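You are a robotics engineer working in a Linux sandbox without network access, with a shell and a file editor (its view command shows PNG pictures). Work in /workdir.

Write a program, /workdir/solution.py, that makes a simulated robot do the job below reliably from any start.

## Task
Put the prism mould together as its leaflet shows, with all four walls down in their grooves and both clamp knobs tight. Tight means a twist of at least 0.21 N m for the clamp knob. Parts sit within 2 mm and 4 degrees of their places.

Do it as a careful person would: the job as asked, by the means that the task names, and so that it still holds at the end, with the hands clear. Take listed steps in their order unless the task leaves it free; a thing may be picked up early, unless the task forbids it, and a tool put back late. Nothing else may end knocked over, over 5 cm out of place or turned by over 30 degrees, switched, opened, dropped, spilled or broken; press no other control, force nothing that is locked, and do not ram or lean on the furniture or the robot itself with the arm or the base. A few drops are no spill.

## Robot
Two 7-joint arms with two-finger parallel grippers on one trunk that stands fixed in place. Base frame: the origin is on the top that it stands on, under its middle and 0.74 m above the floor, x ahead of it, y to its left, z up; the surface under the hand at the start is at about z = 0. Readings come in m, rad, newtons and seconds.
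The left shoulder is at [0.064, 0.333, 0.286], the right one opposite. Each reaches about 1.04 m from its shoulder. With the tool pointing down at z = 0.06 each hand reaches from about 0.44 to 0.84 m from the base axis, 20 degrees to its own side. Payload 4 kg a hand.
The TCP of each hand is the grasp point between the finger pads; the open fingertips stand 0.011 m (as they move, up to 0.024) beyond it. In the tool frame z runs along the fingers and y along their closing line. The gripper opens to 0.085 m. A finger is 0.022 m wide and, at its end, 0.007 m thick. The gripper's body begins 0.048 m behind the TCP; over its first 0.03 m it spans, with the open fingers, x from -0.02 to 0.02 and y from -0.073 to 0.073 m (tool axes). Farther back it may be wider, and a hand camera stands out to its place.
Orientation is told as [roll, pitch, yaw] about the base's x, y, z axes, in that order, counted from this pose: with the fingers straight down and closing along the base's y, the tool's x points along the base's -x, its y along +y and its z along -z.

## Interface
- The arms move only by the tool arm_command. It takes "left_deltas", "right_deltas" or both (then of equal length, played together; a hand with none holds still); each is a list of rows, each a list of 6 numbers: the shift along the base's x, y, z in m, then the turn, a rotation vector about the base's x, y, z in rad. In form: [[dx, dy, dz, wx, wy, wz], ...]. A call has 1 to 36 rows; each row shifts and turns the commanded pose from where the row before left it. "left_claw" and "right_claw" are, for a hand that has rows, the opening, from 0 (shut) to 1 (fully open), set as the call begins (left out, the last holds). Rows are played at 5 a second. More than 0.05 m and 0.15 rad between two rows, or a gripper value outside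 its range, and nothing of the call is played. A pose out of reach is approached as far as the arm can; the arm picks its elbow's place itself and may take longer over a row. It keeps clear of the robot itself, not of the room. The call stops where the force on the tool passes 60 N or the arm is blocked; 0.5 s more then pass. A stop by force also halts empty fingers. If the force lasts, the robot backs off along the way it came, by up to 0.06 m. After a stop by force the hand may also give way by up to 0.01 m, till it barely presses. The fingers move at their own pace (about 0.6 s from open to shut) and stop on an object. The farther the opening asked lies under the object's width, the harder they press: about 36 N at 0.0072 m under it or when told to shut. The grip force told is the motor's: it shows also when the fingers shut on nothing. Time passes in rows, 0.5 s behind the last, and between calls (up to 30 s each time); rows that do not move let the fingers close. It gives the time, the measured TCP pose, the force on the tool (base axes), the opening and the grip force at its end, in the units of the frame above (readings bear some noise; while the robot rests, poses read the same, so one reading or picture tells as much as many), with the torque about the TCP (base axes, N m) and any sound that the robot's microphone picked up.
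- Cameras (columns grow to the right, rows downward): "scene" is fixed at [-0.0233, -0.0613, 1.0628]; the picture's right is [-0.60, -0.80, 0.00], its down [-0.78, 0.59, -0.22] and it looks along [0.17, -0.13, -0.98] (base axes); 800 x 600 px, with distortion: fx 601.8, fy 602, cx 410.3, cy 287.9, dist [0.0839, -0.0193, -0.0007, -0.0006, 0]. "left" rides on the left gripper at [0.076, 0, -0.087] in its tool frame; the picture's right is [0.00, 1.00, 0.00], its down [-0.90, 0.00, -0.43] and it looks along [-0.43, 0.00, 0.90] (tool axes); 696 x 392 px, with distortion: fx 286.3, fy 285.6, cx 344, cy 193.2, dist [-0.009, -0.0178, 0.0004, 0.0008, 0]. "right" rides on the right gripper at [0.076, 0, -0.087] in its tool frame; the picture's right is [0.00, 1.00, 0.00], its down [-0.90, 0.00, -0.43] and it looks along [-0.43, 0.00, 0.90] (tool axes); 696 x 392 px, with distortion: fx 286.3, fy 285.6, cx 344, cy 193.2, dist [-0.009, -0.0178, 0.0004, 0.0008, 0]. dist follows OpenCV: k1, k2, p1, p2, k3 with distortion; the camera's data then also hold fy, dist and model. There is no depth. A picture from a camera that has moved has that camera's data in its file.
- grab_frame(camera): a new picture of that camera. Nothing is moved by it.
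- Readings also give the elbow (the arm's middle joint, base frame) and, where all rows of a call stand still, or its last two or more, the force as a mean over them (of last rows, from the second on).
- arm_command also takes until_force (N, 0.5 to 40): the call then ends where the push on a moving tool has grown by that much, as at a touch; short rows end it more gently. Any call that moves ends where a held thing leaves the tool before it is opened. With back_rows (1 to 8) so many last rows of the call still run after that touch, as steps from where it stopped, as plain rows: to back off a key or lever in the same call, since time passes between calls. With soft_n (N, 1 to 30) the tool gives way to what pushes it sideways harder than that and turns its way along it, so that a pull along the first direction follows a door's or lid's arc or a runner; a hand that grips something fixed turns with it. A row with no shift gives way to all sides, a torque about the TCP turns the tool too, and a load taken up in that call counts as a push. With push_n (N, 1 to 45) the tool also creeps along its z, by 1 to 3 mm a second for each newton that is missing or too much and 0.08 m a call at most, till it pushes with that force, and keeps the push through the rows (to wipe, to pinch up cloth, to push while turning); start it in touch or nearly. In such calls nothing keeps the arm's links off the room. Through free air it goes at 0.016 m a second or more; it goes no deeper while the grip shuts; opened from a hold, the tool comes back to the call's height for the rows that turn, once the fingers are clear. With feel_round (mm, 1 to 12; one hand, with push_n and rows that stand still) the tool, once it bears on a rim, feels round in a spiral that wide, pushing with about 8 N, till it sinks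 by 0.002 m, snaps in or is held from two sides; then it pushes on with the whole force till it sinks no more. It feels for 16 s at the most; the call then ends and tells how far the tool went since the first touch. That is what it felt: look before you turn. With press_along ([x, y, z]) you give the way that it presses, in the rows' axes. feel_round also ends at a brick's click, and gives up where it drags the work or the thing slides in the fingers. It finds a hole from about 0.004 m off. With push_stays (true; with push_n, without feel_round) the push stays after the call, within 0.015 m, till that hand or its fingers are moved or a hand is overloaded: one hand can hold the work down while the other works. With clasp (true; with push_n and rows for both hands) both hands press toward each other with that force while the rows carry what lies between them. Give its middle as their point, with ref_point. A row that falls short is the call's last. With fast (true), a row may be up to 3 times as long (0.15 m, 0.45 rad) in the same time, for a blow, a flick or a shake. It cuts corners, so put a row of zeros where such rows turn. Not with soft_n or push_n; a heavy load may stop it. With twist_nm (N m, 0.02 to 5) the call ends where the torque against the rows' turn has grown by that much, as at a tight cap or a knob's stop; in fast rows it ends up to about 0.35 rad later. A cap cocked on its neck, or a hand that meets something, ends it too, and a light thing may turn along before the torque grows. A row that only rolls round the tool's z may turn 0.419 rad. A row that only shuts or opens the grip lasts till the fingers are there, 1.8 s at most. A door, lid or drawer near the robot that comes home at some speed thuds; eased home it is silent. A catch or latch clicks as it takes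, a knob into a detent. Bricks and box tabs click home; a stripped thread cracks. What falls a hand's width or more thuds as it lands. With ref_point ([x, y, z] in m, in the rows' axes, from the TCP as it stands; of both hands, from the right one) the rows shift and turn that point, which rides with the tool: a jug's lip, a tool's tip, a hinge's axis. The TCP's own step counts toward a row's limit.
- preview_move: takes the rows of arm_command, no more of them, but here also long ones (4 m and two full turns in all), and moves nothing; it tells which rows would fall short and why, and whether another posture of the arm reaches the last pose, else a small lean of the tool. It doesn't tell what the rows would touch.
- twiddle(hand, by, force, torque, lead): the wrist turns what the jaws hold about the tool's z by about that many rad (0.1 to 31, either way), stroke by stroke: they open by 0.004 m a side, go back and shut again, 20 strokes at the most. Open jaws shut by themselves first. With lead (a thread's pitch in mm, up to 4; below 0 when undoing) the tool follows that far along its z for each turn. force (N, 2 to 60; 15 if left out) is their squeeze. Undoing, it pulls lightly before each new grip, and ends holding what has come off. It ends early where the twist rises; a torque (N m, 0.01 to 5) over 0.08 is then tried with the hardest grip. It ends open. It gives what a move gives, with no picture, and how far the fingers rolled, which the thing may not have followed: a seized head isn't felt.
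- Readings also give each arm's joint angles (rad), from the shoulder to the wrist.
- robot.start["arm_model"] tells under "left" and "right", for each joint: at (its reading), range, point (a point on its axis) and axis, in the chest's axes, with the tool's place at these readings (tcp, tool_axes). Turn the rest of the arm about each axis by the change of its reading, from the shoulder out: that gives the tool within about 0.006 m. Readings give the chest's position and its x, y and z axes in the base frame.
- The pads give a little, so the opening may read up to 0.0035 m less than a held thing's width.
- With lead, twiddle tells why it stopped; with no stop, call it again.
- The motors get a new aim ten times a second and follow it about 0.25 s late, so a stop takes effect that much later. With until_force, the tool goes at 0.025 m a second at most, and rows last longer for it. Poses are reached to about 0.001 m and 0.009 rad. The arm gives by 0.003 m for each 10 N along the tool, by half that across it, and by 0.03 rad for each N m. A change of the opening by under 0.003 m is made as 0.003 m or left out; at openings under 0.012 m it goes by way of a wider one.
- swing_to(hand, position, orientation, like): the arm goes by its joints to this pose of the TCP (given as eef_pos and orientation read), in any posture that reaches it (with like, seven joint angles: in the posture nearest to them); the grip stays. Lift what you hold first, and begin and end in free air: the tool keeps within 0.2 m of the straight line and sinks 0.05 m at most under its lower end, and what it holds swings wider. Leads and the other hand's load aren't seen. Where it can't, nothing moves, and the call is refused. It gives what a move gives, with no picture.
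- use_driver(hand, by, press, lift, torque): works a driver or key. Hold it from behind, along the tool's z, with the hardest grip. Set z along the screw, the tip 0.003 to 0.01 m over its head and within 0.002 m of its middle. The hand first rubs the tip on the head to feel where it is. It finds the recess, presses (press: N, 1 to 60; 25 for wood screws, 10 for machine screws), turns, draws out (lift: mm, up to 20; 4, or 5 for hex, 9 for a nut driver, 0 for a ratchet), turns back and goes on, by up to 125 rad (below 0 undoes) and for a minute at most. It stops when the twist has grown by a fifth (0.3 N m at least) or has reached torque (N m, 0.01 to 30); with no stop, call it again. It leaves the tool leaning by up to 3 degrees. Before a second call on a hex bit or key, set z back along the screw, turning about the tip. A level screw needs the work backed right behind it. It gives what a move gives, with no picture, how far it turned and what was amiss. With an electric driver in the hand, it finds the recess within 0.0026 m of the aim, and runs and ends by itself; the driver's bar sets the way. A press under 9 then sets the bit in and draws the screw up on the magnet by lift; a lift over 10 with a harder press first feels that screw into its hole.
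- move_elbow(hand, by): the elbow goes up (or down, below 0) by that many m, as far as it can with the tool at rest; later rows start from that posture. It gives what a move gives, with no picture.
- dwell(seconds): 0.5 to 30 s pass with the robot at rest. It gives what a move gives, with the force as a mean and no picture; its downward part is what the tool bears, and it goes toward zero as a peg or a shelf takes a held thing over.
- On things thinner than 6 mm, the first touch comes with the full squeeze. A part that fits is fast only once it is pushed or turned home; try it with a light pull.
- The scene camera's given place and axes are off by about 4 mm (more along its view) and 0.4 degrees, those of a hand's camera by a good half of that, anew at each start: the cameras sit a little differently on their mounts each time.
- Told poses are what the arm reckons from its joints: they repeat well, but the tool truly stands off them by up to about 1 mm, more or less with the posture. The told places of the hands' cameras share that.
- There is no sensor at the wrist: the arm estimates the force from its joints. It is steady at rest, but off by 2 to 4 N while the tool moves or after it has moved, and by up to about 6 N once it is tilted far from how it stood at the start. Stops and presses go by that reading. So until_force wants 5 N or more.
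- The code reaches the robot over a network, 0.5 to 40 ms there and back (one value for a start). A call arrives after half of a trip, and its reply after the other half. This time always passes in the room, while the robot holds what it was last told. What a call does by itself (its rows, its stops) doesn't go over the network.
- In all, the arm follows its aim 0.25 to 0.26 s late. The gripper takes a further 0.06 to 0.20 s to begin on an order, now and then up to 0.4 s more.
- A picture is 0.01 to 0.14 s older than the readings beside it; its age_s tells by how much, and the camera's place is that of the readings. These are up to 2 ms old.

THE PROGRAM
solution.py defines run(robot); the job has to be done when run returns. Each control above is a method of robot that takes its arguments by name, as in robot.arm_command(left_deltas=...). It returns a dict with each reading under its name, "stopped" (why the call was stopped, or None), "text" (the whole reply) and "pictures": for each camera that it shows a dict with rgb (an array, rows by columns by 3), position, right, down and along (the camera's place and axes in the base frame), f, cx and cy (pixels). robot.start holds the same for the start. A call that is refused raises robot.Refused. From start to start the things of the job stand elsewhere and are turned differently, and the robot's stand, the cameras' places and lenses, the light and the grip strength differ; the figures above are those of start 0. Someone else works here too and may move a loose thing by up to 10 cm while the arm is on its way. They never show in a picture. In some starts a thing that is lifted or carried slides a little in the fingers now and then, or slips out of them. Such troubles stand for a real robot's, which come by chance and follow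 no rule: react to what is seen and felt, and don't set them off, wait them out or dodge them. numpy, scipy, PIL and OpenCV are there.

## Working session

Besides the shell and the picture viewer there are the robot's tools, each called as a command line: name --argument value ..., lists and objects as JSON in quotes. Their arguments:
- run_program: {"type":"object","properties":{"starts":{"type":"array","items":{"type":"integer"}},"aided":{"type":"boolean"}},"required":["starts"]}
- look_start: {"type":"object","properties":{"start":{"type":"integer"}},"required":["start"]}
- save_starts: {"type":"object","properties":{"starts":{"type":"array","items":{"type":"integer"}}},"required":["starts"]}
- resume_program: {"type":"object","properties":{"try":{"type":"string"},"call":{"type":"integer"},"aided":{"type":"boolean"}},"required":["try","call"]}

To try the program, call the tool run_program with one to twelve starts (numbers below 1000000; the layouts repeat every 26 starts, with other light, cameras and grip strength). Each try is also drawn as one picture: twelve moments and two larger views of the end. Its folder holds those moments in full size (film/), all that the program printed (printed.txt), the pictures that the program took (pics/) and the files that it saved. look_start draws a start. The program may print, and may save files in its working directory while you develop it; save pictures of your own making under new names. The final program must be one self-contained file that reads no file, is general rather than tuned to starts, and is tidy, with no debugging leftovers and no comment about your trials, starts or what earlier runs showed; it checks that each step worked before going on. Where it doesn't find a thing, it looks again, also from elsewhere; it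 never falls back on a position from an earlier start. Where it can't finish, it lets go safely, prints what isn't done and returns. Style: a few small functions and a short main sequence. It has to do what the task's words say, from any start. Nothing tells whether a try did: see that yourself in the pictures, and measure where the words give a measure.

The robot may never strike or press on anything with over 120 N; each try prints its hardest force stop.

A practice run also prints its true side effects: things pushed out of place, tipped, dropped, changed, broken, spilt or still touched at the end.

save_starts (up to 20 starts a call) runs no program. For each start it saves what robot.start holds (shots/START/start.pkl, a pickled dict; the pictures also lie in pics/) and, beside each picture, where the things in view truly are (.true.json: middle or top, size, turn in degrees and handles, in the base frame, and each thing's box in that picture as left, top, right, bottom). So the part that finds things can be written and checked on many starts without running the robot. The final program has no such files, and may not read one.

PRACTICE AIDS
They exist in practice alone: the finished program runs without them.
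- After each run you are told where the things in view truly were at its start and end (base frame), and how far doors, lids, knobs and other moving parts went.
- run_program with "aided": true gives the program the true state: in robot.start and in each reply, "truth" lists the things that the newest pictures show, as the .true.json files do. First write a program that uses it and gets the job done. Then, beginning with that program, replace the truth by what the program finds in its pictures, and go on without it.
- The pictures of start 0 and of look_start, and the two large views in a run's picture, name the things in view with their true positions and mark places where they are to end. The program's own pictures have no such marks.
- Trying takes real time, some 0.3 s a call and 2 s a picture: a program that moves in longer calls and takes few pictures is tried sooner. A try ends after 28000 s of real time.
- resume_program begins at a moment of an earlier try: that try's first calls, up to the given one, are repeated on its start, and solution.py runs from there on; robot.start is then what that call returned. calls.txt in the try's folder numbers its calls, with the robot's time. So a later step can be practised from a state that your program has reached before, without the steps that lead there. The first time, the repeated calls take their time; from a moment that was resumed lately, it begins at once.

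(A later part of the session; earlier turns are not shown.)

```bash
cd /workdir && cat src/a_head.py src/b_kin.py src/c_space.py src/d_shapes.py
```

```text
"""Assemble the prism mould: both end plates, the four walls, then the two clamp knobs."""
import contextlib
import copy
import functools
import itertools

import cv2
import numpy as np
from scipy.sparse.csgraph import dijkstra
from scipy.spatial.distance import cdist
from scipy.spatial.transform import Rotation

HANDS = ("left", "right")
X, Y, Z = np.eye(3)
DOWN = np.diag([-1.0, 1.0, -1.0])
OPEN, JAW_PLAY = 0.085, 0.02
PADS, EYE = np.array([0, 0, 0.013]), np.array([0.076, 0, -0.087])
RANDOM = np.random.default_rng(0)


# ---------------------------------------------------------------- rigid motions

def pose(shift=(0, 0, 0), turn=(0, 0, 0)):
    """A 4 x 4 pose from a shift and a rotation vector or matrix."""
    result = np.eye(4)
    result[:3, :3] = turn if np.ndim(turn) == 2 else cv2.Rodrigues(np.array(turn, float))[0]
    result[:3, 3] = shift
    return result


def inverse(frame):
    return pose(-frame[:3, :3].T @ frame[:3, 3], frame[:3, :3].T)


def apply(frames, points):
    """The points (n x 3) carried by one pose or by each of many."""
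    return points @ frames[..., :3, :3].mT + frames[..., None, :3, 3]


def difference(start, end):
    """The shift and the rotation vector, in base axes, that lead from one pose to another."""
    turn = Rotation.from_matrix(end[..., :3, :3] @ np.swapaxes(start[..., :3, :3], -1, -2))
    return np.concatenate([end[..., :3, 3] - start[..., :3, 3], turn.as_rotvec()], -1)


def moved(frame, shift, turn=(0, 0, 0)):
    """The pose shifted, and turned about its own origin, in base axes."""
    return pose(frame[:3, 3] + shift, pose(turn=turn)[:3, :3] @ frame[:3, :3])


def norm(vectors):
    return np.sqrt(np.einsum("...i,...i", vectors, vectors))


def unit(vectors):
    return vectors / (norm(vectors)[..., None] + 1e-12)


# ---------------------------------------------------------------- kinematics

class Chain:
    """Kinematics of one arm, for many postures at a time."""

    def __init__(self, model, chest):
        points = np.array(model["point"] + [model["tcp"]]) + chest
        axes, tool = unit(np.array(model["axis"])), np.array(model["tool_axes"]).T
        for i, angle in enumerate(model["at"]):
            back = pose(turn=-angle * axes[i])[:3, :3]
            points[i + 1:] = (points[i + 1:] - points[i]) @ back.T + points[i]
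            axes[i + 1:], tool = axes[i + 1:] @ back.T, back @ tool
        self.points, self.axes, self.tool = points, axes.round(), tool.round()
        self.low, self.high = np.array(model["range"]).T

    def forward(self, postures):
        """Joint places (with the TCP last), joint axes and tool poses."""
        postures = np.atleast_2d(postures)
        turn = np.tile(np.eye(3), (len(postures), 1, 1))
        places, axes = [np.tile(self.points[0], (len(postures), 1))], []
        for axis, link, angle in zip(self.axes, np.diff(self.points, axis=0), postures.T[..., None, None]):
            cross = np.cross(np.eye(3), axis)
            turn = turn @ (np.eye(3) + np.sin(angle) * cross + (1 - np.cos(angle)) * (cross @ cross))
            axes.append(turn @ axis)
            places.append(places[-1] + turn @ link)
        tools = np.tile(np.eye(4), (len(postures), 1, 1))
        tools[:, :3, :3], tools[:, :3, 3] = turn @ self.tool, places[-1]
        return np.stack(places, 1), np.stack(axes, 1), tools

    def margin(self, postures):
        """How far each posture is from a joint's end or a stretched elbow."""
        room = np.minimum(postures - self.low, self.high - postures)
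        return np.minimum(room.min(-1), 0.4 * postures[..., 3] - 0.06)

    def follow(self, postures, tools, rounds=5):
        """The nearest postures that give these tool poses, and whether they do."""
        for _ in range(rounds):
            places, axes, now = self.forward(postures)
            error = difference(now, tools)
            rates = np.concatenate([np.cross(axes, places[:, 7:] - places[:, :7]), axes], 2)
            step = rates @ np.linalg.solve(rates.mT @ rates + 2e-5 * np.eye(6), error[..., None])
            postures = np.clip(postures + np.clip(step[..., 0], -0.4, 0.4), self.low, self.high)
        return postures, np.abs(error).max(1) < 5e-4

    def solve(self, tools, swivels=np.linspace(-1.6, 1.6, 9)):
        """All postures for these tool poses over the elbow's swivel, with the index of their pose."""
        tools = np.reshape(tools, (-1, 4, 4))
        upper, fore, hand = np.diff(self.points[[1, 3, 5, 7], 2])
        span = tools[:, :3, 3] - hand * tools[:, :3, 2] - [*self.points[0, :2], self.points[1, 2]]
        bend = np.arccos(np.clip((norm(span) ** 2 - upper ** 2 - fore ** 2) / (2 * upper * fore), -1, 1))
        index = np.repeat(np.flatnonzero((bend > 0.1) & (bend < self.high[3] + 0.02)), len(swivels))
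        if not len(index):
            return np.zeros((0, 7)), index
        way, bend = unit(span[index]), bend[index]
        lean = np.arccos(way[:, 2]) - np.arctan2(fore * np.sin(bend), upper + fore * np.cos(bend))
        shoulder = (Rotation.from_rotvec(way * (np.resize(swivels, len(index))[:, None] + 1e-3))
                    * Rotation.from_euler("ZY", np.c_[np.arctan2(way[:, 1], way[:, 0]), lean]))
        elbow = shoulder * Rotation.from_rotvec(bend[:, None] * Y)
        wrist = elbow.inv() * Rotation.from_matrix(tools[index, :3, :3] @ self.tool.T)
        first, last = ([angles, angles * [1, -1, 1] + [np.pi, 0, np.pi]]
                       for angles in (shoulder.as_euler("ZYZ"), wrist.as_euler("ZYZ")))
        postures = np.concatenate([np.c_[a, bend, b] for a in first for b in last]) * self.axes.sum(1)
        postures, index = (postures + np.pi) % (2 * np.pi) - np.pi, np.tile(index, 4)
        near = self.margin(postures) > -0.03
        if not near.any():
            return postures[near], index[near]
        postures, exact = self.follow(postures[near], tools[index[near]], 4)
        good = exact & (self.margin(postures) > 0.015)
        return postures[good], index[near][good]



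# ---------------------------------------------------------------- free space

def box(frame, low, high, radius=0.0):
    """A solid: a box grown by a radius, as rows of [axes, offset, half size, radius]."""
    low, high = np.array(low, float), np.array(high, float)
    return np.c_[inverse(frame @ pose((low + high) / 2))[:3], (high - low) / 2, [radius] * 3]


def rod(start, end, radius):
    span = np.subtract(end, start) + 1e-6
    return box(pose(start, unit(unit(span) + Z) * np.pi), 0 * Z, norm(span) * Z, radius)


def gaps(points, radii, solids, floor=-1.0):
    """The least gap between each set of balls and the solids or a level floor."""
    solids, gap = np.array(solids, np.float32), points[..., 2] - floor
    flat = points.reshape(-1, 3).astype(np.float32).T
    for solid in solids:
        outside = np.maximum(np.abs(solid[:, :3] @ flat + solid[:, 3:4]) - solid[:, 4:5], 0)
        gap = np.minimum(gap, (norm(outside.T) - solid[0, 5]).reshape(gap.shape))
    return (gap - radii).min(-1)


def screened(eyes, points, solids):
    """Whether a solid stands between the eye and each point."""
    eyes, points = np.broadcast_arrays(eyes, points)
    shape, hit = points.shape[:-1], np.zeros(points.size // 3, bool)
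    sight, points = (np.ascontiguousarray(part.reshape(-1, 3).T, np.float32) for part in (eyes - points, points))
    for solid in np.array(solids, np.float32):
        rate = 1 / (solid[:, :3] @ sight + 1e-12)
        middle, half = -rate * (solid[:, :3] @ points + solid[:, 3:4]), np.abs(rate) * (solid[:, 4:5] + solid[:, 5:] - 1e-4)
        hit |= np.maximum((middle - half).max(0), 0) < np.minimum((middle + half).min(0), 1)
    return hit.reshape(shape)


MAST = [rod((0, 0, -0.05), (0, 0, 0.03), 0.054), rod((0, 0, 0.03), (0, 0, 0.085), 0.04),
        box(pose(), (-0.08, -0.028, 0.088), (0.073, 0.028, 0.122)),
        box(pose(), (-0.105, -0.025, 0.099), (-0.055, 0.025, 0.111), 0.012),
        rod((0, 0, 0.11), (-0.165, 0, 0.8), 0.022), rod((-0.15, -0.05, 0.87), (-0.15, 0.05, 0.87), 0.1)]


JOINT_REACH = np.array([0.8, 0.8, 0.5, 0.5, 0.3, 0.3, 0.1])


def fingertip(opening):
    """How far the fingertips stand beyond the TCP."""
    return 0.024 - 0.013 * (max(opening, 0) / OPEN) ** 2.4


def hand_balls(opening):
    """Balls (x, y, z, radius) in the tool frame that cover the fingers, the gripper and its camera."""
    tip, jaw = fingertip(opening), opening / 2
    side = [(x, jaw + 0.0035, tip - back, 0.004) for x in (-0.0075, 0, 0.0075) for back in (0.0035, 0.011, 0.019)]
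    side += [(0, jaw + 0.006, tip - 0.031, 0.011), (0, jaw + 0.013, tip - 0.047, 0.016),
             (0, jaw + 0.017, tip - 0.06, 0.017), (0, jaw / 2 + 0.035, -0.056, 0.019), (0, 0.054, -0.077, 0.021),
             (0, jaw / 2 + 0.012, -0.058, 0.02), (0.083, 0.012, -0.103, 0.028), (0.055, 0.024, -0.155, 0.028)]
    middle = [(0, 0, -0.09, 0.042), (0, 0, -0.12, 0.046), (0, 0, -0.155, 0.046), (0, 0, -0.19, 0.044),
              (0, 0, -0.23, 0.044), (0, 0, -0.27, 0.054), (-0.042, 0, -0.098, 0.025), (0.05, 0, -0.12, 0.026)]
    return np.vstack([side, np.multiply(side, [1, -1, 1, 1]), middle])


def swept(balls):
    """Balls that cover the room which these take up in a full roll of the wrist."""
    rings = np.unique(np.c_[norm(balls[:, :2]), 0 * balls[:, 1], balls[:, 2:]].round(4), axis=0)
    return np.vstack([rings @ pose(turn=k * np.pi / 8 * Z) for k in range(16)])


def link_balls(chain, postures):
    """Centres and radii of balls along the upper arm and the forearm."""
    shoulder, elbow, wrist = np.moveaxis(chain.forward(postures)[0][:, [1, 3, 5]], 1, 0)
    centres = np.concatenate([np.linspace(shoulder, elbow, 8, axis=1)[:, 3:], np.linspace(elbow, wrist, 7, axis=1)[:, 1:]], 1)
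    return centres, np.array([0.056, 0.056, 0.06, 0.068, 0.075, 0.066, 0.056, 0.05, 0.048, 0.054, 0.06])


def postures_between(chain, start, goal, count, spread):
    """Random postures around the way from start to goal, many of them with the arm drawn in and all with the hand hanging."""
    share = np.clip(RANDOM.uniform(-0.2, 1.2, (count, 1)) + RANDOM.normal(0, spread / 2, (count, 7)), 0, 1)
    postures = start + share * (goal - start)
    lean, bend = RANDOM.uniform([-0.7, 1.4], [0.3, 2.3], (count, 2)).T
    drawn_in = np.c_[lean, 0 * lean, bend, 0 * lean, np.pi - lean - bend]
    postures[:, 1:6] += np.minimum(RANDOM.uniform(0, 2.5 * spread, (count, 1)), 1) * (drawn_in - postures[:, 1:6])
    postures += RANDOM.normal([0, -0.5, 0, 0, 0, 0, 0], [1, 1, 1, 1, 1, 1, 2], (count, 7)) * RANDOM.uniform(0, spread, (count, 1))
    return postures[(chain.forward(postures)[2][:, 2, 2] < max(spread - 1, -0.5)) & (chain.margin(postures) > 0.05)]


def open_way(cost, passable, tries):
    """The nodes of a cheap way from node 0 to node 1 over passable legs, with its corners cut; empty if none is found."""
    for _ in range(tries):
        onward, way = dijkstra(cost, indices=1, return_predecessors=True)[1], [0]
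        while onward[way[-1]] >= 0:
            way.append(onward[way[-1]])
        barred = [leg for leg in itertools.pairwise(way) if not passable(*leg)]
        for leg in barred:
            cost[leg] = cost[leg[::-1]] = np.inf
        if not barred:
            break
    if barred or way == [0]:
        return []
    short = [0]
    while short[-1] != 1:
        short.append(next(node for node in way[::-1] if passable(short[-1], node)))
    return short


def route(chain, start, goal, clearance):
    """Postures that lead from start to goal in short free swings (a lazy random road map), or None."""
    ends = np.array([start, goal])
    at_ends = clearance(ends) - 0.002

    def free(postures):
        return clearance(postures) >= np.minimum((at_ends + 0.03 * cdist(postures, ends)).min(1), 0.02)

    def steps(a, b, size):
        return np.linspace(a, b, int(np.abs(b - a) @ JOINT_REACH / size) + 2)[1:]

    for count, spread, power in (60, 0.2, 1), (100, 0.35, 2), (250, 0.5, 3), (500, 0.5, 3), (600, 0.7, 3), (800, 1.0, 3):
        nodes = postures_between(chain, start, goal, count, spread)
        nodes = np.vstack([ends, nodes[free(nodes)]])
        cost = cdist(nodes, nodes, "minkowski", p=3, w=JOINT_REACH ** (power - 1)) ** power + 0.1 ** power
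        way = open_way(cost, functools.cache(lambda a, b: free(steps(nodes[a], nodes[b], 0.025)).all()), 60 * power)
        if way:
            return np.vstack([steps(*leg, 1.6) for leg in itertools.pairwise(nodes[way])])
    return None


# ---------------------------------------------------------------- the things on the table

# Ranges of log brightness and of log yellowness, both counted from those of the table.
MATERIALS = {"table": (-0.35, 0.3, -0.035, 0.045), "steel": (-0.6, 0.6, -0.18, -0.07), "iron": (-0.9, -0.1, -0.19, -0.08),
             "blue": (-2, 0.5, -1, -0.19), "paper": (-0.25, 0.7, -0.14, -0.01), "mortar": (-0.25, 0.4, -0.1, -0.035),
             "print": (-1.2, 0.6, -0.17, -0.02), "wood": (-0.8, 0.2, 0.13, 0.4), "brass": (-2, 0.6, 0.14, 2), "black": (-3, -0.6, -0.2, 0.1)}


class Shape:
    """The model of a kind of thing: solids, points on its edges, coloured spots on its faces.

    Pieces are (material, low corner, high corner) in mm; round pieces are cylinders along z.
    `rests` are the poses in which the thing can lie on a level top: upright, on its side, overturned, then propped up.
    """

    def __init__(self, name, count, pieces, rests=(pose(),), rounded=False):
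        self.name, self.count, self.rests, self.rounded = name, count, np.array(rests), rounded
        self.solids, edges, spots = [], [], []
        for material, *sizes in pieces:
            low, high, *profile = (np.divide(size, 1000) for size in sizes)
            if rounded:
                inner = [0.64, 0.64, 1]
                self.solids += [box(pose(turn=k * np.pi / 6 * Z), low * inner, high * inner) for k in range(3)]
            else:
                self.solids.append(box(pose(), low, high))
            if material is not None:
                edge, spot = (cylinder_marks if rounded else box_marks)(low, high, *profile)
                edges += edge
                spots += [(*place, *normal, list(MATERIALS).index(material)) for place, normal in spot if material]
        self.edges, self.spots = RANDOM.permutation(np.array(edges)), np.array(spots)
        self.body = np.array(pieces[0][1:3]) / 1000
        self.middle = (self.edges[:, 0].min(0) + self.edges[:, 0].max(0)) / 2
        self.core = (np.linspace(0.05, 1.95, 19)[:, None] * self.middle if rounded
                     else self.body.mean(0) + np.linspace(-0.9, 0.9, 19)[:, None] * self.body[1] * X)

    def outline(self, eyes, count=None):
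        """Edge points, their directions, and which of them show from each eye (in the thing's frame)."""
        points, ways, left, right = np.moveaxis(self.edges[:count and count * (1 + 4 * self.rounded)], 1, 0)
        left, right = (eyes.reshape(-1, 3) @ normals.T - (points * normals).sum(1) for normals in (left, right))
        shown = (left * right <= 0).reshape(np.broadcast_shapes(eyes.shape, points.shape)[:-1])
        shown[shown] = ~screened(*(part[shown] for part in np.broadcast_arrays(eyes, points)), self.solids)
        return points, ways, shown


def spaced(length, pitch):
    count = int(np.clip(length / pitch, 1, 50))
    return (np.arange(count) + 0.5) / count


def box_marks(low, high):
    """Edge points (place, direction, no normals) and face spots (place, normal) of a box."""
    size, edges, spots = high - low, [], []
    for a, b, c in (X, Y, Z), (Y, Z, X), (Z, X, Y):
        edges += [(low + size * (t * a + i * b + j * c), a, 0 * a, 0 * a)
                  for t in spaced(np.sqrt(size @ a), 0.011) for i in (0, 1) for j in (0, 1) if size @ a > 0.002]
        spots += [(low + size * (i * a + s * b + t * c), (2 * i - 1) * a)
                  for i in (0, 1) for s in spaced(size @ b, size.max() / 7) for t in spaced(size @ c, size.max() / 7)
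                  if min(size @ b, size @ c) > 0.005]
    return edges, spots


def cylinder_marks(low, high, lobes=0.0, chamfer=1e-4):
    """The same for a cylinder along z with eight lobes; an edge shows where just one of its two facets does."""
    angles = np.linspace(0, 2 * np.pi, 48 if lobes else 24, endpoint=False)
    out = np.c_[np.cos(angles), np.sin(angles), 0 * angles]
    rim = out * (high[0] - lobes * np.cos(8 * angles))[:, None]
    rings = np.array([ring + height * Z for ring, height in zip(
        (0 * rim, rim - chamfer * out, rim, rim, rim - chamfer * out, 0 * rim),
        (low[2], low[2], low[2] + chamfer, high[2] - chamfer, high[2], high[2]))])
    around, along = np.roll(rings, -1, 1) - rings, np.diff(rings, axis=0)
    normals = unit(np.cross(around[1:] + around[:-1], along))
    edges, spots = [], []
    for k in range(len(angles)):
        edges += [(rings[i, k] + around[i, k] / 2, unit(around[i, k]), normals[i - 1, k], normals[i, k]) for i in range(1, 5)]
        edges += [(rings[2, k] + t * along[2, k], Z, normals[2, k - 1], normals[2, k]) for t in spaced(along[2, k, 2], 0.0025)]
        spots += [(rings[i, k] + t * along[i, k] + lobes * normals[i, k], normals[i, k])
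                  for i, t in ((2, 0.2), (2, 0.5), (2, 0.8), (4, 0.5)) if k % (len(angles) // 12) == 0]
    return edges, spots


class Grasps:
    """Ways to hold a part: the tool's pose in the part's frame before and after the pads square it, the width, a cost and a use.

    The use tells whether the part, held so, can be fitted, only be moved, or has to be passed to the other hand.
    """

    def __init__(self, entries, leeway=0.0):
        self.tools, self.squared, self.widths, self.costs, self.uses = (np.array(column) for column in zip(*entries))
        self.hands = np.array([np.vstack([hand_balls(width), hand_balls(width + JAW_PLAY)]) for width in self.widths])
        self.hands[..., 3] -= leeway


class Part(Shape):
    """A shape that is handled, with the turns that leave it the same and the depth over which it goes home.

    A hold is (width, attitude, place between the pads in mm, tilts about the closing line, cost). The first is the one to
    fit the part with, up to a tilt of `slant`; the hand may come to it with one of the `leans` across the part.
    """

    def __init__(self, *shape, holds, turns, slant, depth, push, proud, leans=(0,), rounded=False):
        super().__init__(*shape, rounded)
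        self.turns = pose(self.middle) @ np.array(turns) @ pose(-self.middle)
        self.depth, self.push, self.proud = depth, push, proud
        self.outer = np.vstack([self.edges[:50, 0], *([] if rounded else itertools.product(*self.body.T))])
        entries = []
        for number, (width, attitude, place, tilts, cost) in enumerate(holds):
            offsets, hand = [0] if rounded else [3, -20, 20, -40, 40][number > 0:], hand_balls(width + JAW_PLAY)
            for tilt, offset, lean, flip in itertools.product(tilts, offsets, [0] if number else leans, (0, np.pi)):
                tool = attitude @ pose(turn=flip * Z) @ pose(-offset / 1000 * X)
                tool = tool @ pose(turn=np.radians(tilt if rounded and not flip else -tilt) * Y) @ pose(PADS, DOWN)
                tool, squared = pose(np.divide(place, 1000)) @ [rolled(lean), pose()] @ tool
                if gaps(apply(tool, hand[:, :3]), hand[:, 3], self.solids) > 0.001 and not (lean and flip):
                    fitting = number == 0 and abs(tilt) <= slant and abs(offset) <= 20
                    end_on = rounded and abs(tool[2, :3] @ unit(EYE - PADS)) > 0.9
                    extra = (offset / 12) ** 2 + 4 * fitting * abs(tilt - tilts[0]) / slant + 3 * end_on + 2.5 * abs(lean) ** 0.5
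                    entries.append((tool, squared, width, cost + extra, "fit" if fitting else "pass" if number and not rounded else "move"))
        self.grasps = Grasps(entries)

    def nearest(self, frame, like):
        """Of the poses that show the part the same as this one, the nearest to another."""
        return frame @ self.turns[norm(difference(frame @ self.turns, like)).argmin()]

    def unspun(self, frame, like):
        """The pose, with a round part spun about its axis to match a nearby pose."""
        return frame @ pose(turn=self.rounded * (difference(frame, like)[3:] @ frame[:3, 2]) * Z)


def rolled(degrees, height=0.0):
    return pose(height * Z, np.radians(degrees) * X)


TILTS = (12, 0, -12, -25, 25, -38, 38, -50, 50)
BASE = Shape("base", 1, [("iron", (-130, -100, 0), (130, 100, 10)), ("paper", (-45, -98, 5), (45, -86, 10.3)),
                         *((None, (x - r, y - r, 10), (x + r, y + r, top))
                           for x in (-105, 105) for y, r, top in ((0, 4, 27), (-33, 3, 20), (33, 3, 20)))])
PLATE = Part("end plate", 2, [("blue", (-88, -22, 0), (88, -14, 40)), ("blue", (-45, -14, 0), (45, 14, 6)),
                              *(("", (max(x - 19.5, -88), -25, 0), (min(x + 19.5, 88), -21.7, 39.8)) for x in range(-100, 101, 50))],
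             [pose(), rolled(90, 0.025), rolled(-129.5, 0.0146), rolled(180, 0.04)],
             holds=[(0.011, pose(), (0, -19.5, 32.5), TILTS, 0), (0.04, rolled(90), (0, -23, 20), TILTS, 1),
                    (0.04, rolled(-90), (0, -12, 20), TILTS[:3], 1), (0.006, rolled(-90), (0, 3, 3), TILTS, 1),
                    (0.039, rolled(180), (0, -5.5, 3), TILTS, 1)],
             turns=[pose()], slant=38, depth=0.017, push=14, proud=0.0035)
WALL = Part("wall", 4, [("steel", (-82.5, -4.85, 0), (82.5, 4.85, 40))], [pose(), rolled(90, 0.005)],
            holds=[(0.01, pose(), (0, 0, 27), TILTS, 0), (0.04, rolled(90), (0, -6.3, 20), [0], 1)],
            turns=[pose(turn=np.pi * axis) for axis in (0 * Z, Z, X, Y)], slant=38, depth=0.04, push=12, proud=0.008,
            leans=(0, -15, 15, -24, 24, -32, 32))
KNOB = Part("clamp knob", 2, [("black", (-15.1, -15.1, 46), (15.1, 15.1, 62), 0.9, 1.5), ("brass", (-8, -8, 0), (8, 8, 47))],
            [pose(), rolled(81, 0.008), rolled(180, 0.062), rolled(66, 0.008), rolled(100, 0.025)],
            holds=[(0.031, pose(), (0, 0, 55), (0, 2, 4, 6), 0),
                   *((0.031, pose(turn=lean * Z), (2, 0, 55), (32, 44, 56, 68, 80, 95, 110, 125, 140), 8 * abs(lean))
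                     for lean in (0, -0.25, 0.25)),
                   (0.016, pose(), (4, 0, 24), (60, 72, 84, 96), 1),
                   (0.062, pose(turn=np.pi / 2 * Z) @ rolled(90), (5, 0, 31), [0], 3)],
            turns=[pose(turn=k * np.pi / 4 * Z) for k in range(8)], slant=6, depth=0.011, push=6, proud=0.0095, rounded=True)
BLOCK = Shape("peg block", 1, [("wood", (-65, -25, 0), (65, 25, 12)), *((None, (x - 4, -4, 12), (x + 4, 4, 26)) for x in (-35, 35))])
PRISM = Shape("mortar prism", 3, [("mortar", (-80, -20, 0), (80, 20, 40))])
LEAFLET = Shape("leaflet", 1, [("print", (-210, 0, -3), (210, 297, 0)), (None, (-150, 60, -130), (150, 200, -3))], [rolled(62, 0.003)])
SHAPES = LEAFLET, BASE, PLATE, WALL, KNOB, BLOCK, PRISM


class Thing:
    """One thing, where it was last seen."""

    def __init__(self, shape, place):
        self.shape, self.pose = shape, place
        self.score, self.attempts, self.jams, self.fitted, self.turned = 0.0, 0, 0, False, 0.0

    @property
    def middle(self):
        return apply(self.pose, self.shape.middle[None])[0]

    @property
    def tumbled(self):
        """Whether it is not known to lie flat on the table."""
        return not np.isclose(self.shape.rests[:2, None, 2], (self.pose @ self.shape.turns)[:, 2], atol=0.002).all(-1).any()

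    def distance(self, place):
        """The farthest that a point of this part is from where it would be at that place."""
        points = self.shape.core if self.shape.rounded else self.shape.outer
        return norm(apply(place @ self.shape.turns, points) - apply(self.pose, points)).max(1).min()

    @property
    def solids(self):
        return [np.c_[solid[:, :4] @ inverse(self.pose), solid[:, 4:]] for solid in self.shape.solids]
```

```bash
cd /workdir && cat src/e_vision.py src/f_arm.py
```

```text
# ---------------------------------------------------------------- pictures

BLEND = np.array([[1 / 3, 0.5], [1 / 3, 0.5], [1 / 3, -1]], np.float32)


def camera_pose(picture):
    axes = np.c_[picture["right"], picture["down"], picture["along"]]
    return pose(picture["position"], Rotation.from_matrix(axes).as_matrix())


class Lens:
    """A hand camera: its optics, how it truly sits on its mount and how it renders the table's colour."""

    def __init__(self, picture):
        self.focal, self.centre = np.array([picture["f"], picture["fy"]]), np.array([picture["cx"], picture["cy"]])
        self.size = np.array(picture["rgb"].shape[1::-1])
        matrix = np.c_[np.diag([*self.focal, 1])[:, :2], [*self.centre, 1]]
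        self.maps = cv2.initUndistortRectifyMap(matrix, np.array(picture["dist"]), None, matrix, self.size.tolist(), cv2.CV_32FC1)
        self.grid = self.rays(np.stack(np.meshgrid(*(np.arange(1.5, n, 4) for n in self.size)), -1))
        self.mount_error, self.table_colours = np.zeros(6), []

    def rays(self, pixels):
        return unit(np.concatenate([(pixels - self.centre) / self.focal, np.ones_like(pixels[..., :1])], -1))

    def pixels(self, points):
        return points[..., :2] / np.maximum(points[..., 2:], 1e-4) * self.focal + self.centre

    def read(self, image, pixels):
        """The image's values at these pixels; those outside it get the value of its rim."""
        pixels = np.clip(pixels + 0.5, 0, self.size - 1).astype(int)
        return image[pixels[..., 1], pixels[..., 0]]

    def unhidden(self, balls, hidden=False):
        """The part of the picture that these balls (in the camera's frame) leave free."""
        balls = balls[balls[:, 2] > balls[:, 3]]
        hidden = hidden | (self.grid @ balls[:, :3].T > np.sqrt(norm(balls[:, :3]) ** 2 - (balls[:, 3] + 0.002) ** 2)).any(-1)
        free = cv2.resize(np.uint8(~hidden), self.size.tolist(), interpolation=cv2.INTER_NEAREST) > 0
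        return np.pad(free[5:-5, 5:-5], 5)


class View:
    """One picture, straightened, with its edges by direction and its materials."""

    def __init__(self, picture, lens, balls, solids):
        self.lens, self.told = lens, camera_pose(picture)
        rgb = cv2.remap(picture["rgb"], *lens.maps, cv2.INTER_CUBIC).astype(np.float32)
        self.light = cv2.GaussianBlur((rgb / 128) ** 2.2, (0, 0), 0.6)
        self.colour = np.log(cv2.GaussianBlur(rgb, (0, 0), 1.0) + 8) @ BLEND
        ground = self.on_level(lens.grid, 0.02)
        self.free = lens.unhidden(balls, screened(self.told[:3, 3], ground, solids))
        ahead = self.colour[1::4, 1::4][self.free[1::4, 1::4] & (np.abs(ground - [0.35, -0.05, 0]) < [0.3, 0.45, 0.1]).all(-1)]
        if self.told[2, 3] > 0.3 and len(ahead) > 1000 or not lens.table_colours:
            ahead = ahead if len(ahead) > 1000 else self.colour[self.free]
            lens.table_colours.append(np.median(ahead[ahead[:, 1] > np.median(ahead[:, 1])], 0))
        self.edge_gaps = edge_distances(self.colour, self.free)

    @property
    def pose(self):
        return self.told @ pose(*np.split(self.lens.mount_error, 2))

    def lines(self):
        """The rays to both ends of each straight edge, either way round."""
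        bright, yellow = cv2.split(np.uint8(np.clip(128 + [130, 300] * (self.colour - np.median(self.colour, (0, 1))), 0, 255)))
        blue = cv2.morphologyEx(255 * self.mask("blue"), cv2.MORPH_CLOSE, np.ones((9, 9)))
        found = [cv2.createLineSegmentDetector(scale=scale, quant=1.5).detect(layer)[0]
                 for layer, scale in ((bright, 0.8), (yellow, 0.8), (yellow, 0.35), (blue, 0.3))]
        ends = np.concatenate([np.zeros((0, 1, 4))] + [lines for lines in found if lines is not None]).reshape(-1, 2, 2)
        ends = ends[(norm(ends[:, 1] - ends[:, 0]) > 18) & self.lens.read(self.free, ends.mean(1))]
        return self.lens.rays(np.vstack([ends, ends[:, ::-1]]))

    def traced(self, things):
        """Which pixels lie on the edges of these things."""
        marks = np.zeros(self.free.shape, np.uint8)
        for thing in things:
            local = inverse(self.pose) @ thing.pose
            points, ways, shown = thing.shape.outline(inverse(local)[:3, 3])
            ends = apply(local, points[shown, None] + [[-0.003], [0.003]] * ways[shown, None])
            cv2.polylines(marks, list(np.int32(self.lens.pixels(ends[ends[:, 0, 2] > 0.03]) + 0.5)), False, 1, 3)
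        return marks > 0

    def without(self, things):
        """This picture with the edges of these things rubbed out."""
        rest = copy.copy(self)
        rest.edge_gaps = edge_distances(self.colour, self.free & ~self.traced(things))
        return rest

    def patches(self, material, beside):
        """The rays to the middles of those patches of one material that lie nearest to another."""
        depth = cv2.GaussianBlur(cv2.distanceTransform(self.mask(material), cv2.DIST_L2, 5), (0, 0), 1.5)
        peaks = np.argwhere((depth > 1.5) & (depth == cv2.dilate(depth, np.ones((11, 11)))))
        order = (cv2.distanceTransform(1 - self.mask(beside), cv2.DIST_L2, 3)[tuple(peaks.T)] + 5) / depth[tuple(peaks.T)]
        return self.lens.rays(peaks[order.argsort()[:14], ::-1])

    def on_level(self, rays, height):
        """Where these rays of the camera meet a level plane."""
        camera = self.pose
        rays = rays @ camera[:3, :3].T
        return camera[:3, 3] + rays * ((camera[2, 3] - height) / np.maximum(-rays[..., 2], 0.05))[..., None]

    def is_material(self, colour, index):
        ranges, glare = np.array(list(MATERIALS.values()))[index], colour[..., 0] > 5.48
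        colour = colour - np.median(self.lens.table_colours, 0)
        return ((colour > ranges[..., ::2]) & (colour < ranges[..., 1::2])).all(-1) | (glare & (ranges[..., 1] > 0.55))

    def mask(self, material):
        return np.uint8(self.is_material(self.colour, list(MATERIALS).index(material)) & self.free)


def edge_distances(colour, free):
    """For each pixel and each of eight directions, the distance to the nearest edge that runs that way."""
    slopes = np.array([cv2.Sobel(colour, cv2.CV_32F, *order) for order in ((1, 0), (0, 1))]) * np.float32([125, 175])
    shading = np.array([cv2.GaussianBlur(slope, (0, 0), 4) for slope in slopes])
    crisp = np.clip(1 - (slopes * shading).sum(0) / ((slopes ** 2).sum(0) + 1e-6), 0, 1)
    slopes *= crisp * np.exp(np.minimum(colour[..., :1] - 5, 0) * 0.6)
    edges = (cv2.Canny(*np.int16(slopes[..., [0, 1, 1]]), 9, 18, L2gradient=True) > 0) & free
    doubled = ((slopes[1] - 1j * slopes[0]) ** 2).sum(-1)
    doubled = np.arctan2(*(cv2.blur(part, (3, 3)) for part in (doubled.imag, doubled.real)))
    layers = [cv2.distanceTransform(np.uint8(~(edges & (np.cos(doubled - k * np.pi / 4) > 0.72))), cv2.DIST_L2, 3) for k in range(8)]
    return np.uint8(np.minimum(np.dstack(layers) * 4, 255))


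def likeness(shape, poses, views, solids=(), slack=2.5, count=160):
    """For each pose: how well the pictures bear out its edges and its colours, and how much of it they show."""
    hits = shown = matched = tried = 0
    places, normals, materials = shape.spots[:, :3], shape.spots[:, 3:6], shape.spots[:, 6].astype(int)
    groups = materials[:, None] == np.unique(materials)
    for view in views:
        lens, local = view.lens, inverse(view.pose) @ poses
        eyes = -local[:, None, :3, 3] @ local[:, :3, :3]

        def in_sight(points):
            pixels = lens.pixels(apply(local, points))
            return pixels, lens.read(view.free, pixels) & ~screened(view.pose[:3, 3], apply(poses, points), solids)

        weight = np.clip(2.2 - 2.5 * norm(eyes - shape.middle), 0.01, 1)
        points, ways, facing = shape.outline(eyes, count)
        pixels, free = in_sight(points)
        run = lens.pixels(apply(local, points + 1e-4 * ways)) - pixels
        layer = np.round(np.arctan2(run[..., 1:], run[..., :1]) * 8 / np.pi).astype(int) % 8
        gap = np.take_along_axis(lens.read(view.edge_gaps, pixels), layer, -1)[..., 0] / 4
        share = weight * (facing & free) / (facing.sum(1, keepdims=True) + 1)
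        hits, shown = hits + (share * np.exp(-(gap / slack) ** 2)).sum(1), shown + share.sum(1)
        pixels, free = in_sight(places)
        free &= (poses[:, 2, :3] @ normals.T > (-0.1 if shape.rounded else 0.4)) & ((unit(eyes - places) * normals).sum(-1) > 0.25)
        share = weight * (free & ~screened(eyes, places, shape.solids))
        matched, tried = matched + (share * view.is_material(lens.read(view.colour, pixels), materials)) @ groups, tried + share @ groups
    return hits / (shown + 0.15), ((matched + 0.5) / (tried + 1)).min(1), shown


def guesses(shape, view, rests):
    """Poses that the picture suggests: a long edge on a straight line, or a knob's head or sleeve on a patch."""
    result = [np.zeros((0, 4, 4))]
    for rest in rests:
        if shape.rounded:
            for middle, materials in zip(apply(rest, np.outer([0.054, 0.024], Z)), itertools.permutations(("black", "brass"))):
                places = np.repeat(view.on_level(view.patches(*materials), middle[2]), 18, 0)
                result.append(level_poses(places, np.arange(len(places)) * np.pi / 9) @ pose(-middle) @ rest)
            continue
        corners = np.array(list(itertools.product(*shape.body.T)))
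        for pair in itertools.permutations(corners, 2):
            first, last = apply(rest, np.array(pair))
            if np.count_nonzero(pair[0] - pair[1]) == 1 and norm(last - first) > 0.1:
                ends = view.on_level(view.lines, np.array([first[2], last[2]]))
                run, edge = (ends[:, 1] - ends[:, 0]) @ [1, 1j, 0], (last - first) @ [1, 1j, 0]
                fits = (np.abs(run / edge) > 0.35) & (np.abs(run / edge) < 1.3)
                result.append(level_poses(ends[fits, 0], np.angle(run[fits] / edge)) @ pose(-first) @ rest)
    return np.concatenate(result)


def level_poses(places, angles):
    result = np.tile(np.eye(4), (len(places), 1, 1))
    result[:, 0, 0] = result[:, 1, 1] = np.cos(angles)
    result[:, 1, 0], result[:, 0, 1], result[:, :3, 3] = np.sin(angles), -np.sin(angles), places
    return result


def nudged(shape, frame, changes):
    """The pose shifted and turned about the thing's middle by each of these small changes."""
    changes = np.atleast_2d(changes)
    result = np.tile(frame @ pose(shape.middle), (len(changes), 1, 1))
    result[:, :3, :3] = Rotation.from_rotvec(changes[:, 3:]).as_matrix() @ frame[:3, :3]
    result[:, :3, 3] += changes[:, :3]
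    return result @ pose(-shape.middle)


def merit(shape, poses, views, solids=(), slack=2.5, count=160):
    edges, colours, _ = likeness(shape, poses, views, solids, slack, count)
    return edges * np.minimum(colours + 0.15, 1)


def best_of(shape, poses, views, solids, lead=0.0, slack=None):
    """The likeliest of some nearby poses: by their edges, or with some slack also by their colours.

    The first pose has a lead, and no other gains by showing less of the thing.
    """
    poses = np.array(poses)
    edges, colours, shown = likeness(shape, poses, views, solids, slack or 1.5, slack and 160)
    merits = edges * np.minimum(colours + (0.15 if slack else 1), 1) * np.minimum((shown + 0.15) / (shown[0] + 0.15), 1)
    merits[0] += lead
    return poses[merits.argmax()]


def climb(shape, frame, views, spread, solids):
    """A nearby pose of higher merit, by random trials in a narrowing range."""
    tries = 40 if len(views) > 2 else 200
    for scale in np.geomspace(1, 0.15, 5):
        changes = RANDOM.normal(0, 0.25 * scale * spread, (tries, 6))
        loose = np.r_[0 * Z, 0.4 * frame[:3, 2]] if shape.rounded else np.r_[spread[0] * frame[:2, 0], 0, 0 * Z]
        changes[::2] += RANDOM.normal(0, scale, (tries // 2, 1)) * loose
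        frame = best_of(shape, [frame, *nudged(shape, frame, changes)], views, solids, slack=2 + 2 * scale)
    return frame


def edge_matches(shape, frame, view, solids, reach):
    """Edge points of the model, each with the nearest edge in the picture: its pixel, normal and weight."""
    lens, local = view.lens, inverse(view.pose) @ frame
    points, ways, shown = shape.outline(inverse(local)[:3, 3])
    points, ways = points[shown], ways[shown]
    pixels = lens.pixels(apply(local, points))
    along = unit(lens.pixels(apply(local, points + 1e-4 * ways)) - pixels)
    across, apart = along @ [[0, 1], [-1, 0]], pixels[:, None] - pixels
    beside = np.abs((apart * across).sum(-1))
    crowded = ((beside > 0.7) & (beside < 3) & (norm(apart) < 6) & (np.abs(along @ along.T) > 0.9)).any(0)
    offsets = np.arange(-reach - 1, reach + 1.1, 0.5)
    comb = pixels[:, None] + offsets[:, None] * across[:, None]
    light = sum(cv2.remap(view.light, np.float32(comb + k * along[:, None]), None, cv2.INTER_CUBIC) for k in range(-2, 3))
    light = light / (light.mean(1, keepdims=True) + 0.5) @ BLEND * [1, 1.5]
    slope = norm(light[:, 2:] - light[:, :-2])
    before, peak, after = slope[:, :-2], slope[:, 1:-1], slope[:, 2:]
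    appeal = ((peak > before) & (peak >= after) & (peak > 0.035)) * np.sqrt(peak) * np.exp(-(offsets[2:-2] / reach) ** 2)
    best = np.arange(len(points)), appeal.argmax(1)
    offset = (offsets[2:-2] + 0.25 * (before - after) / (before - 2 * peak + after - 1e-9))[best]
    good = (appeal[best] > 0) & lens.read(view.free, pixels) & ~screened(view.pose[:3, 3], apply(frame, points), solids)
    weights = np.minimum(peak[best] / 0.15, 1) * np.where(crowded, 0.2, 1)
    return points[good], (pixels + offset[:, None] * across)[good], across[good], weights[good]


def fit(shape, frame, views, spread, solids=(), reaches=(5, 3, 2, 2), lenses=()):
    """The pose that lays the model's edges on those of the pictures; also finds the mounts of these lenses."""
    spread = np.r_[spread, [0.002, 0.002, 0.002, 0.004, 0.004, 0.004] * len(lenses)] + 1e-7
    state = np.concatenate([np.zeros(6)] + [lens.mount_error for lens in lenses])

    def adopt(values):
        for lens, error in zip(lenses, values[6:].reshape(-1, 6)):
            lens.mount_error = error
        return nudged(shape, frame, values[:6])[0]

    def misses(values):
        place = adopt(values)
        return np.concatenate([((view.lens.pixels(apply(inverse(view.pose) @ place, points)) - pixels) * across).sum(1)
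                               for view, (points, pixels, across, _) in zip(views, matches)])

    for reach in reaches:
        matches = [edge_matches(shape, adopt(state), view, solids, reach) for view in views]
        miss, trust, step = misses(state), np.concatenate([match[3] for match in matches]), 0 * state
        rates = np.array([misses(state + 1e-5 * axis) - miss for axis in np.eye(len(state))]) / 1e-5
        for _ in range(8):
            weighted = rates * trust / (1 + ((miss + step @ rates) / (0.2 * reach)) ** 2)
            step = -np.linalg.solve(weighted @ rates.T + np.diag(spread ** -2), weighted @ miss + state / spread ** 2)
        state = state + step
    return adopt(state)


def refine(shape, frame, views, spread, solids=()):
    """The pose fitted to the pictures; it leaves its neighbourhood only for a clearly better one."""
    found = [fit(shape, start, views, spread / 4, solids, (4, 2, 2)) for start in (frame, climb(shape, frame, views, spread, solids))]
    return best_of(shape, found, views, solids, lead=0.02 + 2 * norm(found[1][:3, 3] - found[0][:3, 3]))


def right_way_round(shape, frame, views, spread, solids):
    """This pose or the one turned end for end, whichever accounts for more of the pictures' edges."""
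    pivot = pose(apply(frame, shape.body).mean(0))
    poses = np.array([frame, refine(shape, pivot @ pose(turn=np.pi * Z) @ inverse(pivot) @ frame, views, spread, solids)])
    counts = [sum((view.edge_gaps[view.traced([Thing(shape, one)])] == 0).sum() for view in views) for one in poses]
    return poses[np.argmax(np.sqrt(merit(shape, poses, views, solids)) * counts * [1.05, 1])]


# ---------------------------------------------------------------- one arm

ESCAPES = np.array([(0, 0, 0.075)] + [(aside * np.cos(angle), aside * np.sin(angle), up) for angle in np.arange(12) * np.pi / 6
                                      for aside, up in ((0.03, 0.075), (0.07, 0.07), (0.1, 0.03), (0.13, 0.005))])


class Setback(Exception):
    """A step did not work out and has to be taken up anew."""


class Arm:
    """One arm with its gripper and camera.

    `aim` is the pose that the robot was last told; `skew` is how far off its noted place this arm finds the base.
    """

    def __init__(self, cell, name):
        self.cell, self.name = cell, name
        self.chain = Chain(cell.reply["arm_model"][name], cell.reply["chest position"])
        self.aim, self.opening, self.load, self.skew = self.tool, OPEN, None, pose()
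        picture = cell.reply["pictures"][name]
        self.lens, self.camera = Lens(picture), inverse(self.tool) @ camera_pose(picture)
        self.foot = self.chain.points[0] * [1, 1, 0]
        self.rest = np.array([1.3 * np.sign(self.foot[1] * self.chain.axes[0, 2]), 0.05, 0, 1.55, 0, 1.4, 0])

    def read(self, reading):
        return np.array(self.cell.reply[f"{self.name}_{reading}"])

    @property
    def tool(self):
        return pose(self.read("eef_pos"), Rotation.from_euler("xyz", self.read("orientation")).as_matrix() @ DOWN)

    @property
    def posture(self):
        return self.read("joint angles")

    @property
    def other(self):
        return next(arm for arm in self.cell.arms if arm is not self)

    @property
    def balls(self):
        return self.load.balls if self.load else hand_balls(self.opening)

    def solids(self, posture, loaded=True):
        """The arm in this posture, as an obstacle for the other one."""
        places, _, tool = (part[0] for part in self.chain.forward(posture))
        held = Thing(self.load.thing.shape, tool @ inverse(self.load.grasp)).solids if self.load and loaded else []
        return [rod(places[1], places[3], 0.07), rod(places[3], places[5], 0.06), *held,
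                box(tool, (0, 0, -0.3), (0, 0, -0.095), 0.047), box(tool, (-0.06, -0.04, -0.17), (0.105, 0.04, -0.08)),
                box(tool, (-0.02, -0.072, -0.095), (0.02, 0.072, -0.04)), box(tool, (-0.013, -0.045, -0.04), (0.013, 0.045, 0.02))]

    def obstacles(self, *but):
        """All that the arm must keep clear of, with the other one parked."""
        return self.cell.solids(*but) + self.other.solids(self.other.rest)

    def clearance(self, postures, balls, solids, aloft=True):
        """For each posture, the least gap between the arm with these hand balls and anything else."""
        links, radii = link_balls(self.chain, postures)
        hand = apply(self.chain.forward(postures)[2], balls[..., :3])
        itself = (norm(hand[:, :, None] - links[:, None, :3]) - balls[..., 3:] - radii[:3]).min((1, 2))
        floor = ground_value(self.cell.floor, hand) if aloft else 0
        return np.min([gaps(hand, balls[..., 3], solids, floor), gaps(links, radii, solids, 0.1) - 0.01, itself], 0)

    def way_out(self, posture, balls, solids, rise=0.012):
        """The shifts that lead the hand from a posture up into the open, and the posture at their end."""
        tool, shifts = self.chain.forward(posture)[2], [rise * Z]
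        for _ in range(3):
            postures, tools = np.tile(posture, (len(ESCAPES), 1)), np.repeat(tool, len(ESCAPES), 0)
            harm = 0.03 * norm(ESCAPES[:, :2])
            for share in np.linspace(0, 1, 9):
                tools[:, :3, 3] = tool[0, :3, 3] + shifts[-1] + share * ESCAPES
                postures, exact = self.chain.follow(postures, tools)
                room = self.clearance(postures, balls, solids, False)
                harm += np.maximum(0.008 - room, 0) + (room < 0) + 0.05 * ~exact + 0.1 * np.maximum(0.04 - self.chain.margin(postures), 0)
            room = self.clearance(postures, balls, solids)
            best = np.argmin(harm + 0.2 * np.maximum(0.025 - room, 0))
            posture, shifts = postures[best], shifts + [shifts[-1] + ESCAPES[best]]
            if room[best] > 0.012:
                break
        return shifts[not shifts[1][:2].any():], posture

    def call(self, control, **arguments):
        try:
            self.cell.reply = getattr(self.cell.robot, control)(**arguments)
        except self.cell.robot.Refused as refusal:
            raise Setback(f"the {self.name} arm refused a move: {refusal}") from None
        return self.cell.reply["stopped"] or ""

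    def swing(self, posture, halvings=3):
        """Go to a posture by the joints; a swing that is refused is made in halves."""
        target = self.chain.forward(posture)[2][0]
        try:
            stopped = self.call("swing_to", hand=self.name, position=target[:3, 3].tolist(), like=posture.tolist(),
                                orientation=Rotation.from_matrix(target[:3, :3] @ DOWN).as_euler("xyz").tolist())
        except Setback:
            if not halvings:
                raise
            for stage in (self.posture + posture) / 2, posture:
                self.swing(stage, halvings - 1)
            return
        self.aim = self.tool if stopped else target
        if stopped or np.abs(self.posture - posture).max() > 0.8:
            raise Setback(f"the {self.name} arm did not get there: {stopped or 'it took another posture'}")

    def travel(self, goal):
        """Go to a posture by a way that keeps clear of everything known."""
        self.withdraw()
        solids = self.cell.solids() + self.other.solids(self.other.posture)
        way = route(self.chain, self.posture, goal, lambda postures: self.clearance(postures, self.balls, solids))
        if way is None:
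            raise Setback(f"no free way for the {self.name} arm")
        for posture in way:
            self.swing(posture)

    def park(self):
        if np.abs(self.posture - self.rest)[:6].max() > 0.05:
            self.travel(np.r_[self.rest[:6], np.clip(self.posture[6], -1.5, 1.5)])

    def play(self, rows, **options):
        """Play rows. The robot takes them to four decimals, so each carries the remainder of those before it."""
        rows = np.diff(np.cumsum(rows, 0).round(4), axis=0, prepend=0)
        return self.call("arm_command", **{f"{self.name}_deltas": rows.tolist()}, **options)

    def move(self, target, step=0.02, touch=None):
        """Go straight to a pose; with `touch`, only till that force is felt or the tool is held up. Tells whether it was."""
        start, change = self.aim, difference(self.aim, target)
        count = int(np.clip(np.ceil(max(norm(change[:3]) / step, norm(change[3:]) / 0.1)), 1, 36))
        stopped = self.play([change / count] * count, **({"until_force": touch} if touch else {}))
        share = change[:3] @ (self.tool - start)[:3, 3] / (change[:3] @ change[:3] + 1e-9)
        if "as much as was asked" in stopped:
            self.aim = moved(start, share * change[:3], np.clip(share, 0, 1) * change[3:])
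            return True
        self.aim = self.tool if stopped else target
        if stopped or "out of reach" in self.cell.reply["text"] and norm(difference(target, self.tool) * np.repeat([1, 0.1], 3)) > 0.003:
            raise Setback(f"the {self.name} arm was stopped: {stopped or 'it fell short'}")
        held_up = touch and (1 - share) * norm(change[:3]) > 0.004
        if held_up:
            self.move(moved(target, (share - 1) * change[:3]))
        return bool(held_up)

    def lower(self, height, force):
        """Go down toward a height till the load bears with this force, and tell how far above it the tool then stands."""
        self.move(moved(self.aim, (height - 0.012 - self.aim[2, 3]) * Z), 0.002, force)
        return self.tool[2, 3] - height

    def wiggle(self, lengthwise, crosswise, depth):
        """Sink slowly while swaying by these level shifts, so that a load which bears on a rim slips in; then let the sway die down."""
        shares = np.linspace(0, 1, 109)[:, None]
        sway = np.clip(np.sin(2 * np.pi * shares * [5, 13.5]) * [2, 1], -1, 1) * np.interp(shares, [0, 0.07, 0.45, 0.6, 1], [0, 0.6, 1, 1, 0.4])
        path = (sway @ [lengthwise, crosswise] - depth * shares ** 0.7 * Z).round(4)
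        for shifts in np.split(np.diff(path, axis=0), 3):
            if self.play(np.c_[shifts, 0 * shifts]):
                self.aim = self.tool
                raise Setback(f"the {self.name} arm was stopped")
        self.aim = moved(self.aim, path[-1])

    def feel_round(self):
        """Find the hole beside which the load bears."""
        self.play(np.zeros((5, 6)), push_n=10, feel_round=3, press_along=[0, 0, -1])
        self.aim = self.tool

    def twiddle(self, by, **options):
        stopped = self.call("twiddle", hand=self.name, by=by, **options)
        self.aim, self.opening = self.tool, float(self.read("width"))
        return stopped

    def grip(self, opening):
        self.opening = float(np.clip(opening, 0, OPEN))
        self.play(np.zeros((1, 6)), **{f"{self.name}_claw": self.opening / OPEN})

    def enter(self, target, shifts):
        """Go to a pose backward along its way out, feeling for anything in the way."""
        for shift in [*shifts[::-1], 0 * Z]:
            if self.move(moved(target, shift), touch=10):
                raise Setback(f"the {self.name} hand met something on its way")

    def withdraw(self):
        """Lift the hand into the open, unless it is there."""
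        solids, start = self.cell.solids() + self.other.solids(self.other.posture), self.aim
        if self.clearance(self.posture, self.balls, solids) < 0.008:
            rise = self.load.thing.shape.depth + 0.006 if self.load and self.load.sunk else 0.012
            for shift in self.way_out(self.posture, self.balls, solids, rise)[0]:
                if self.move(moved(start, shift), touch=20):
                    raise Setback(f"the {self.name} hand is held back")
        if self.load:
            self.load.sunk = False
```

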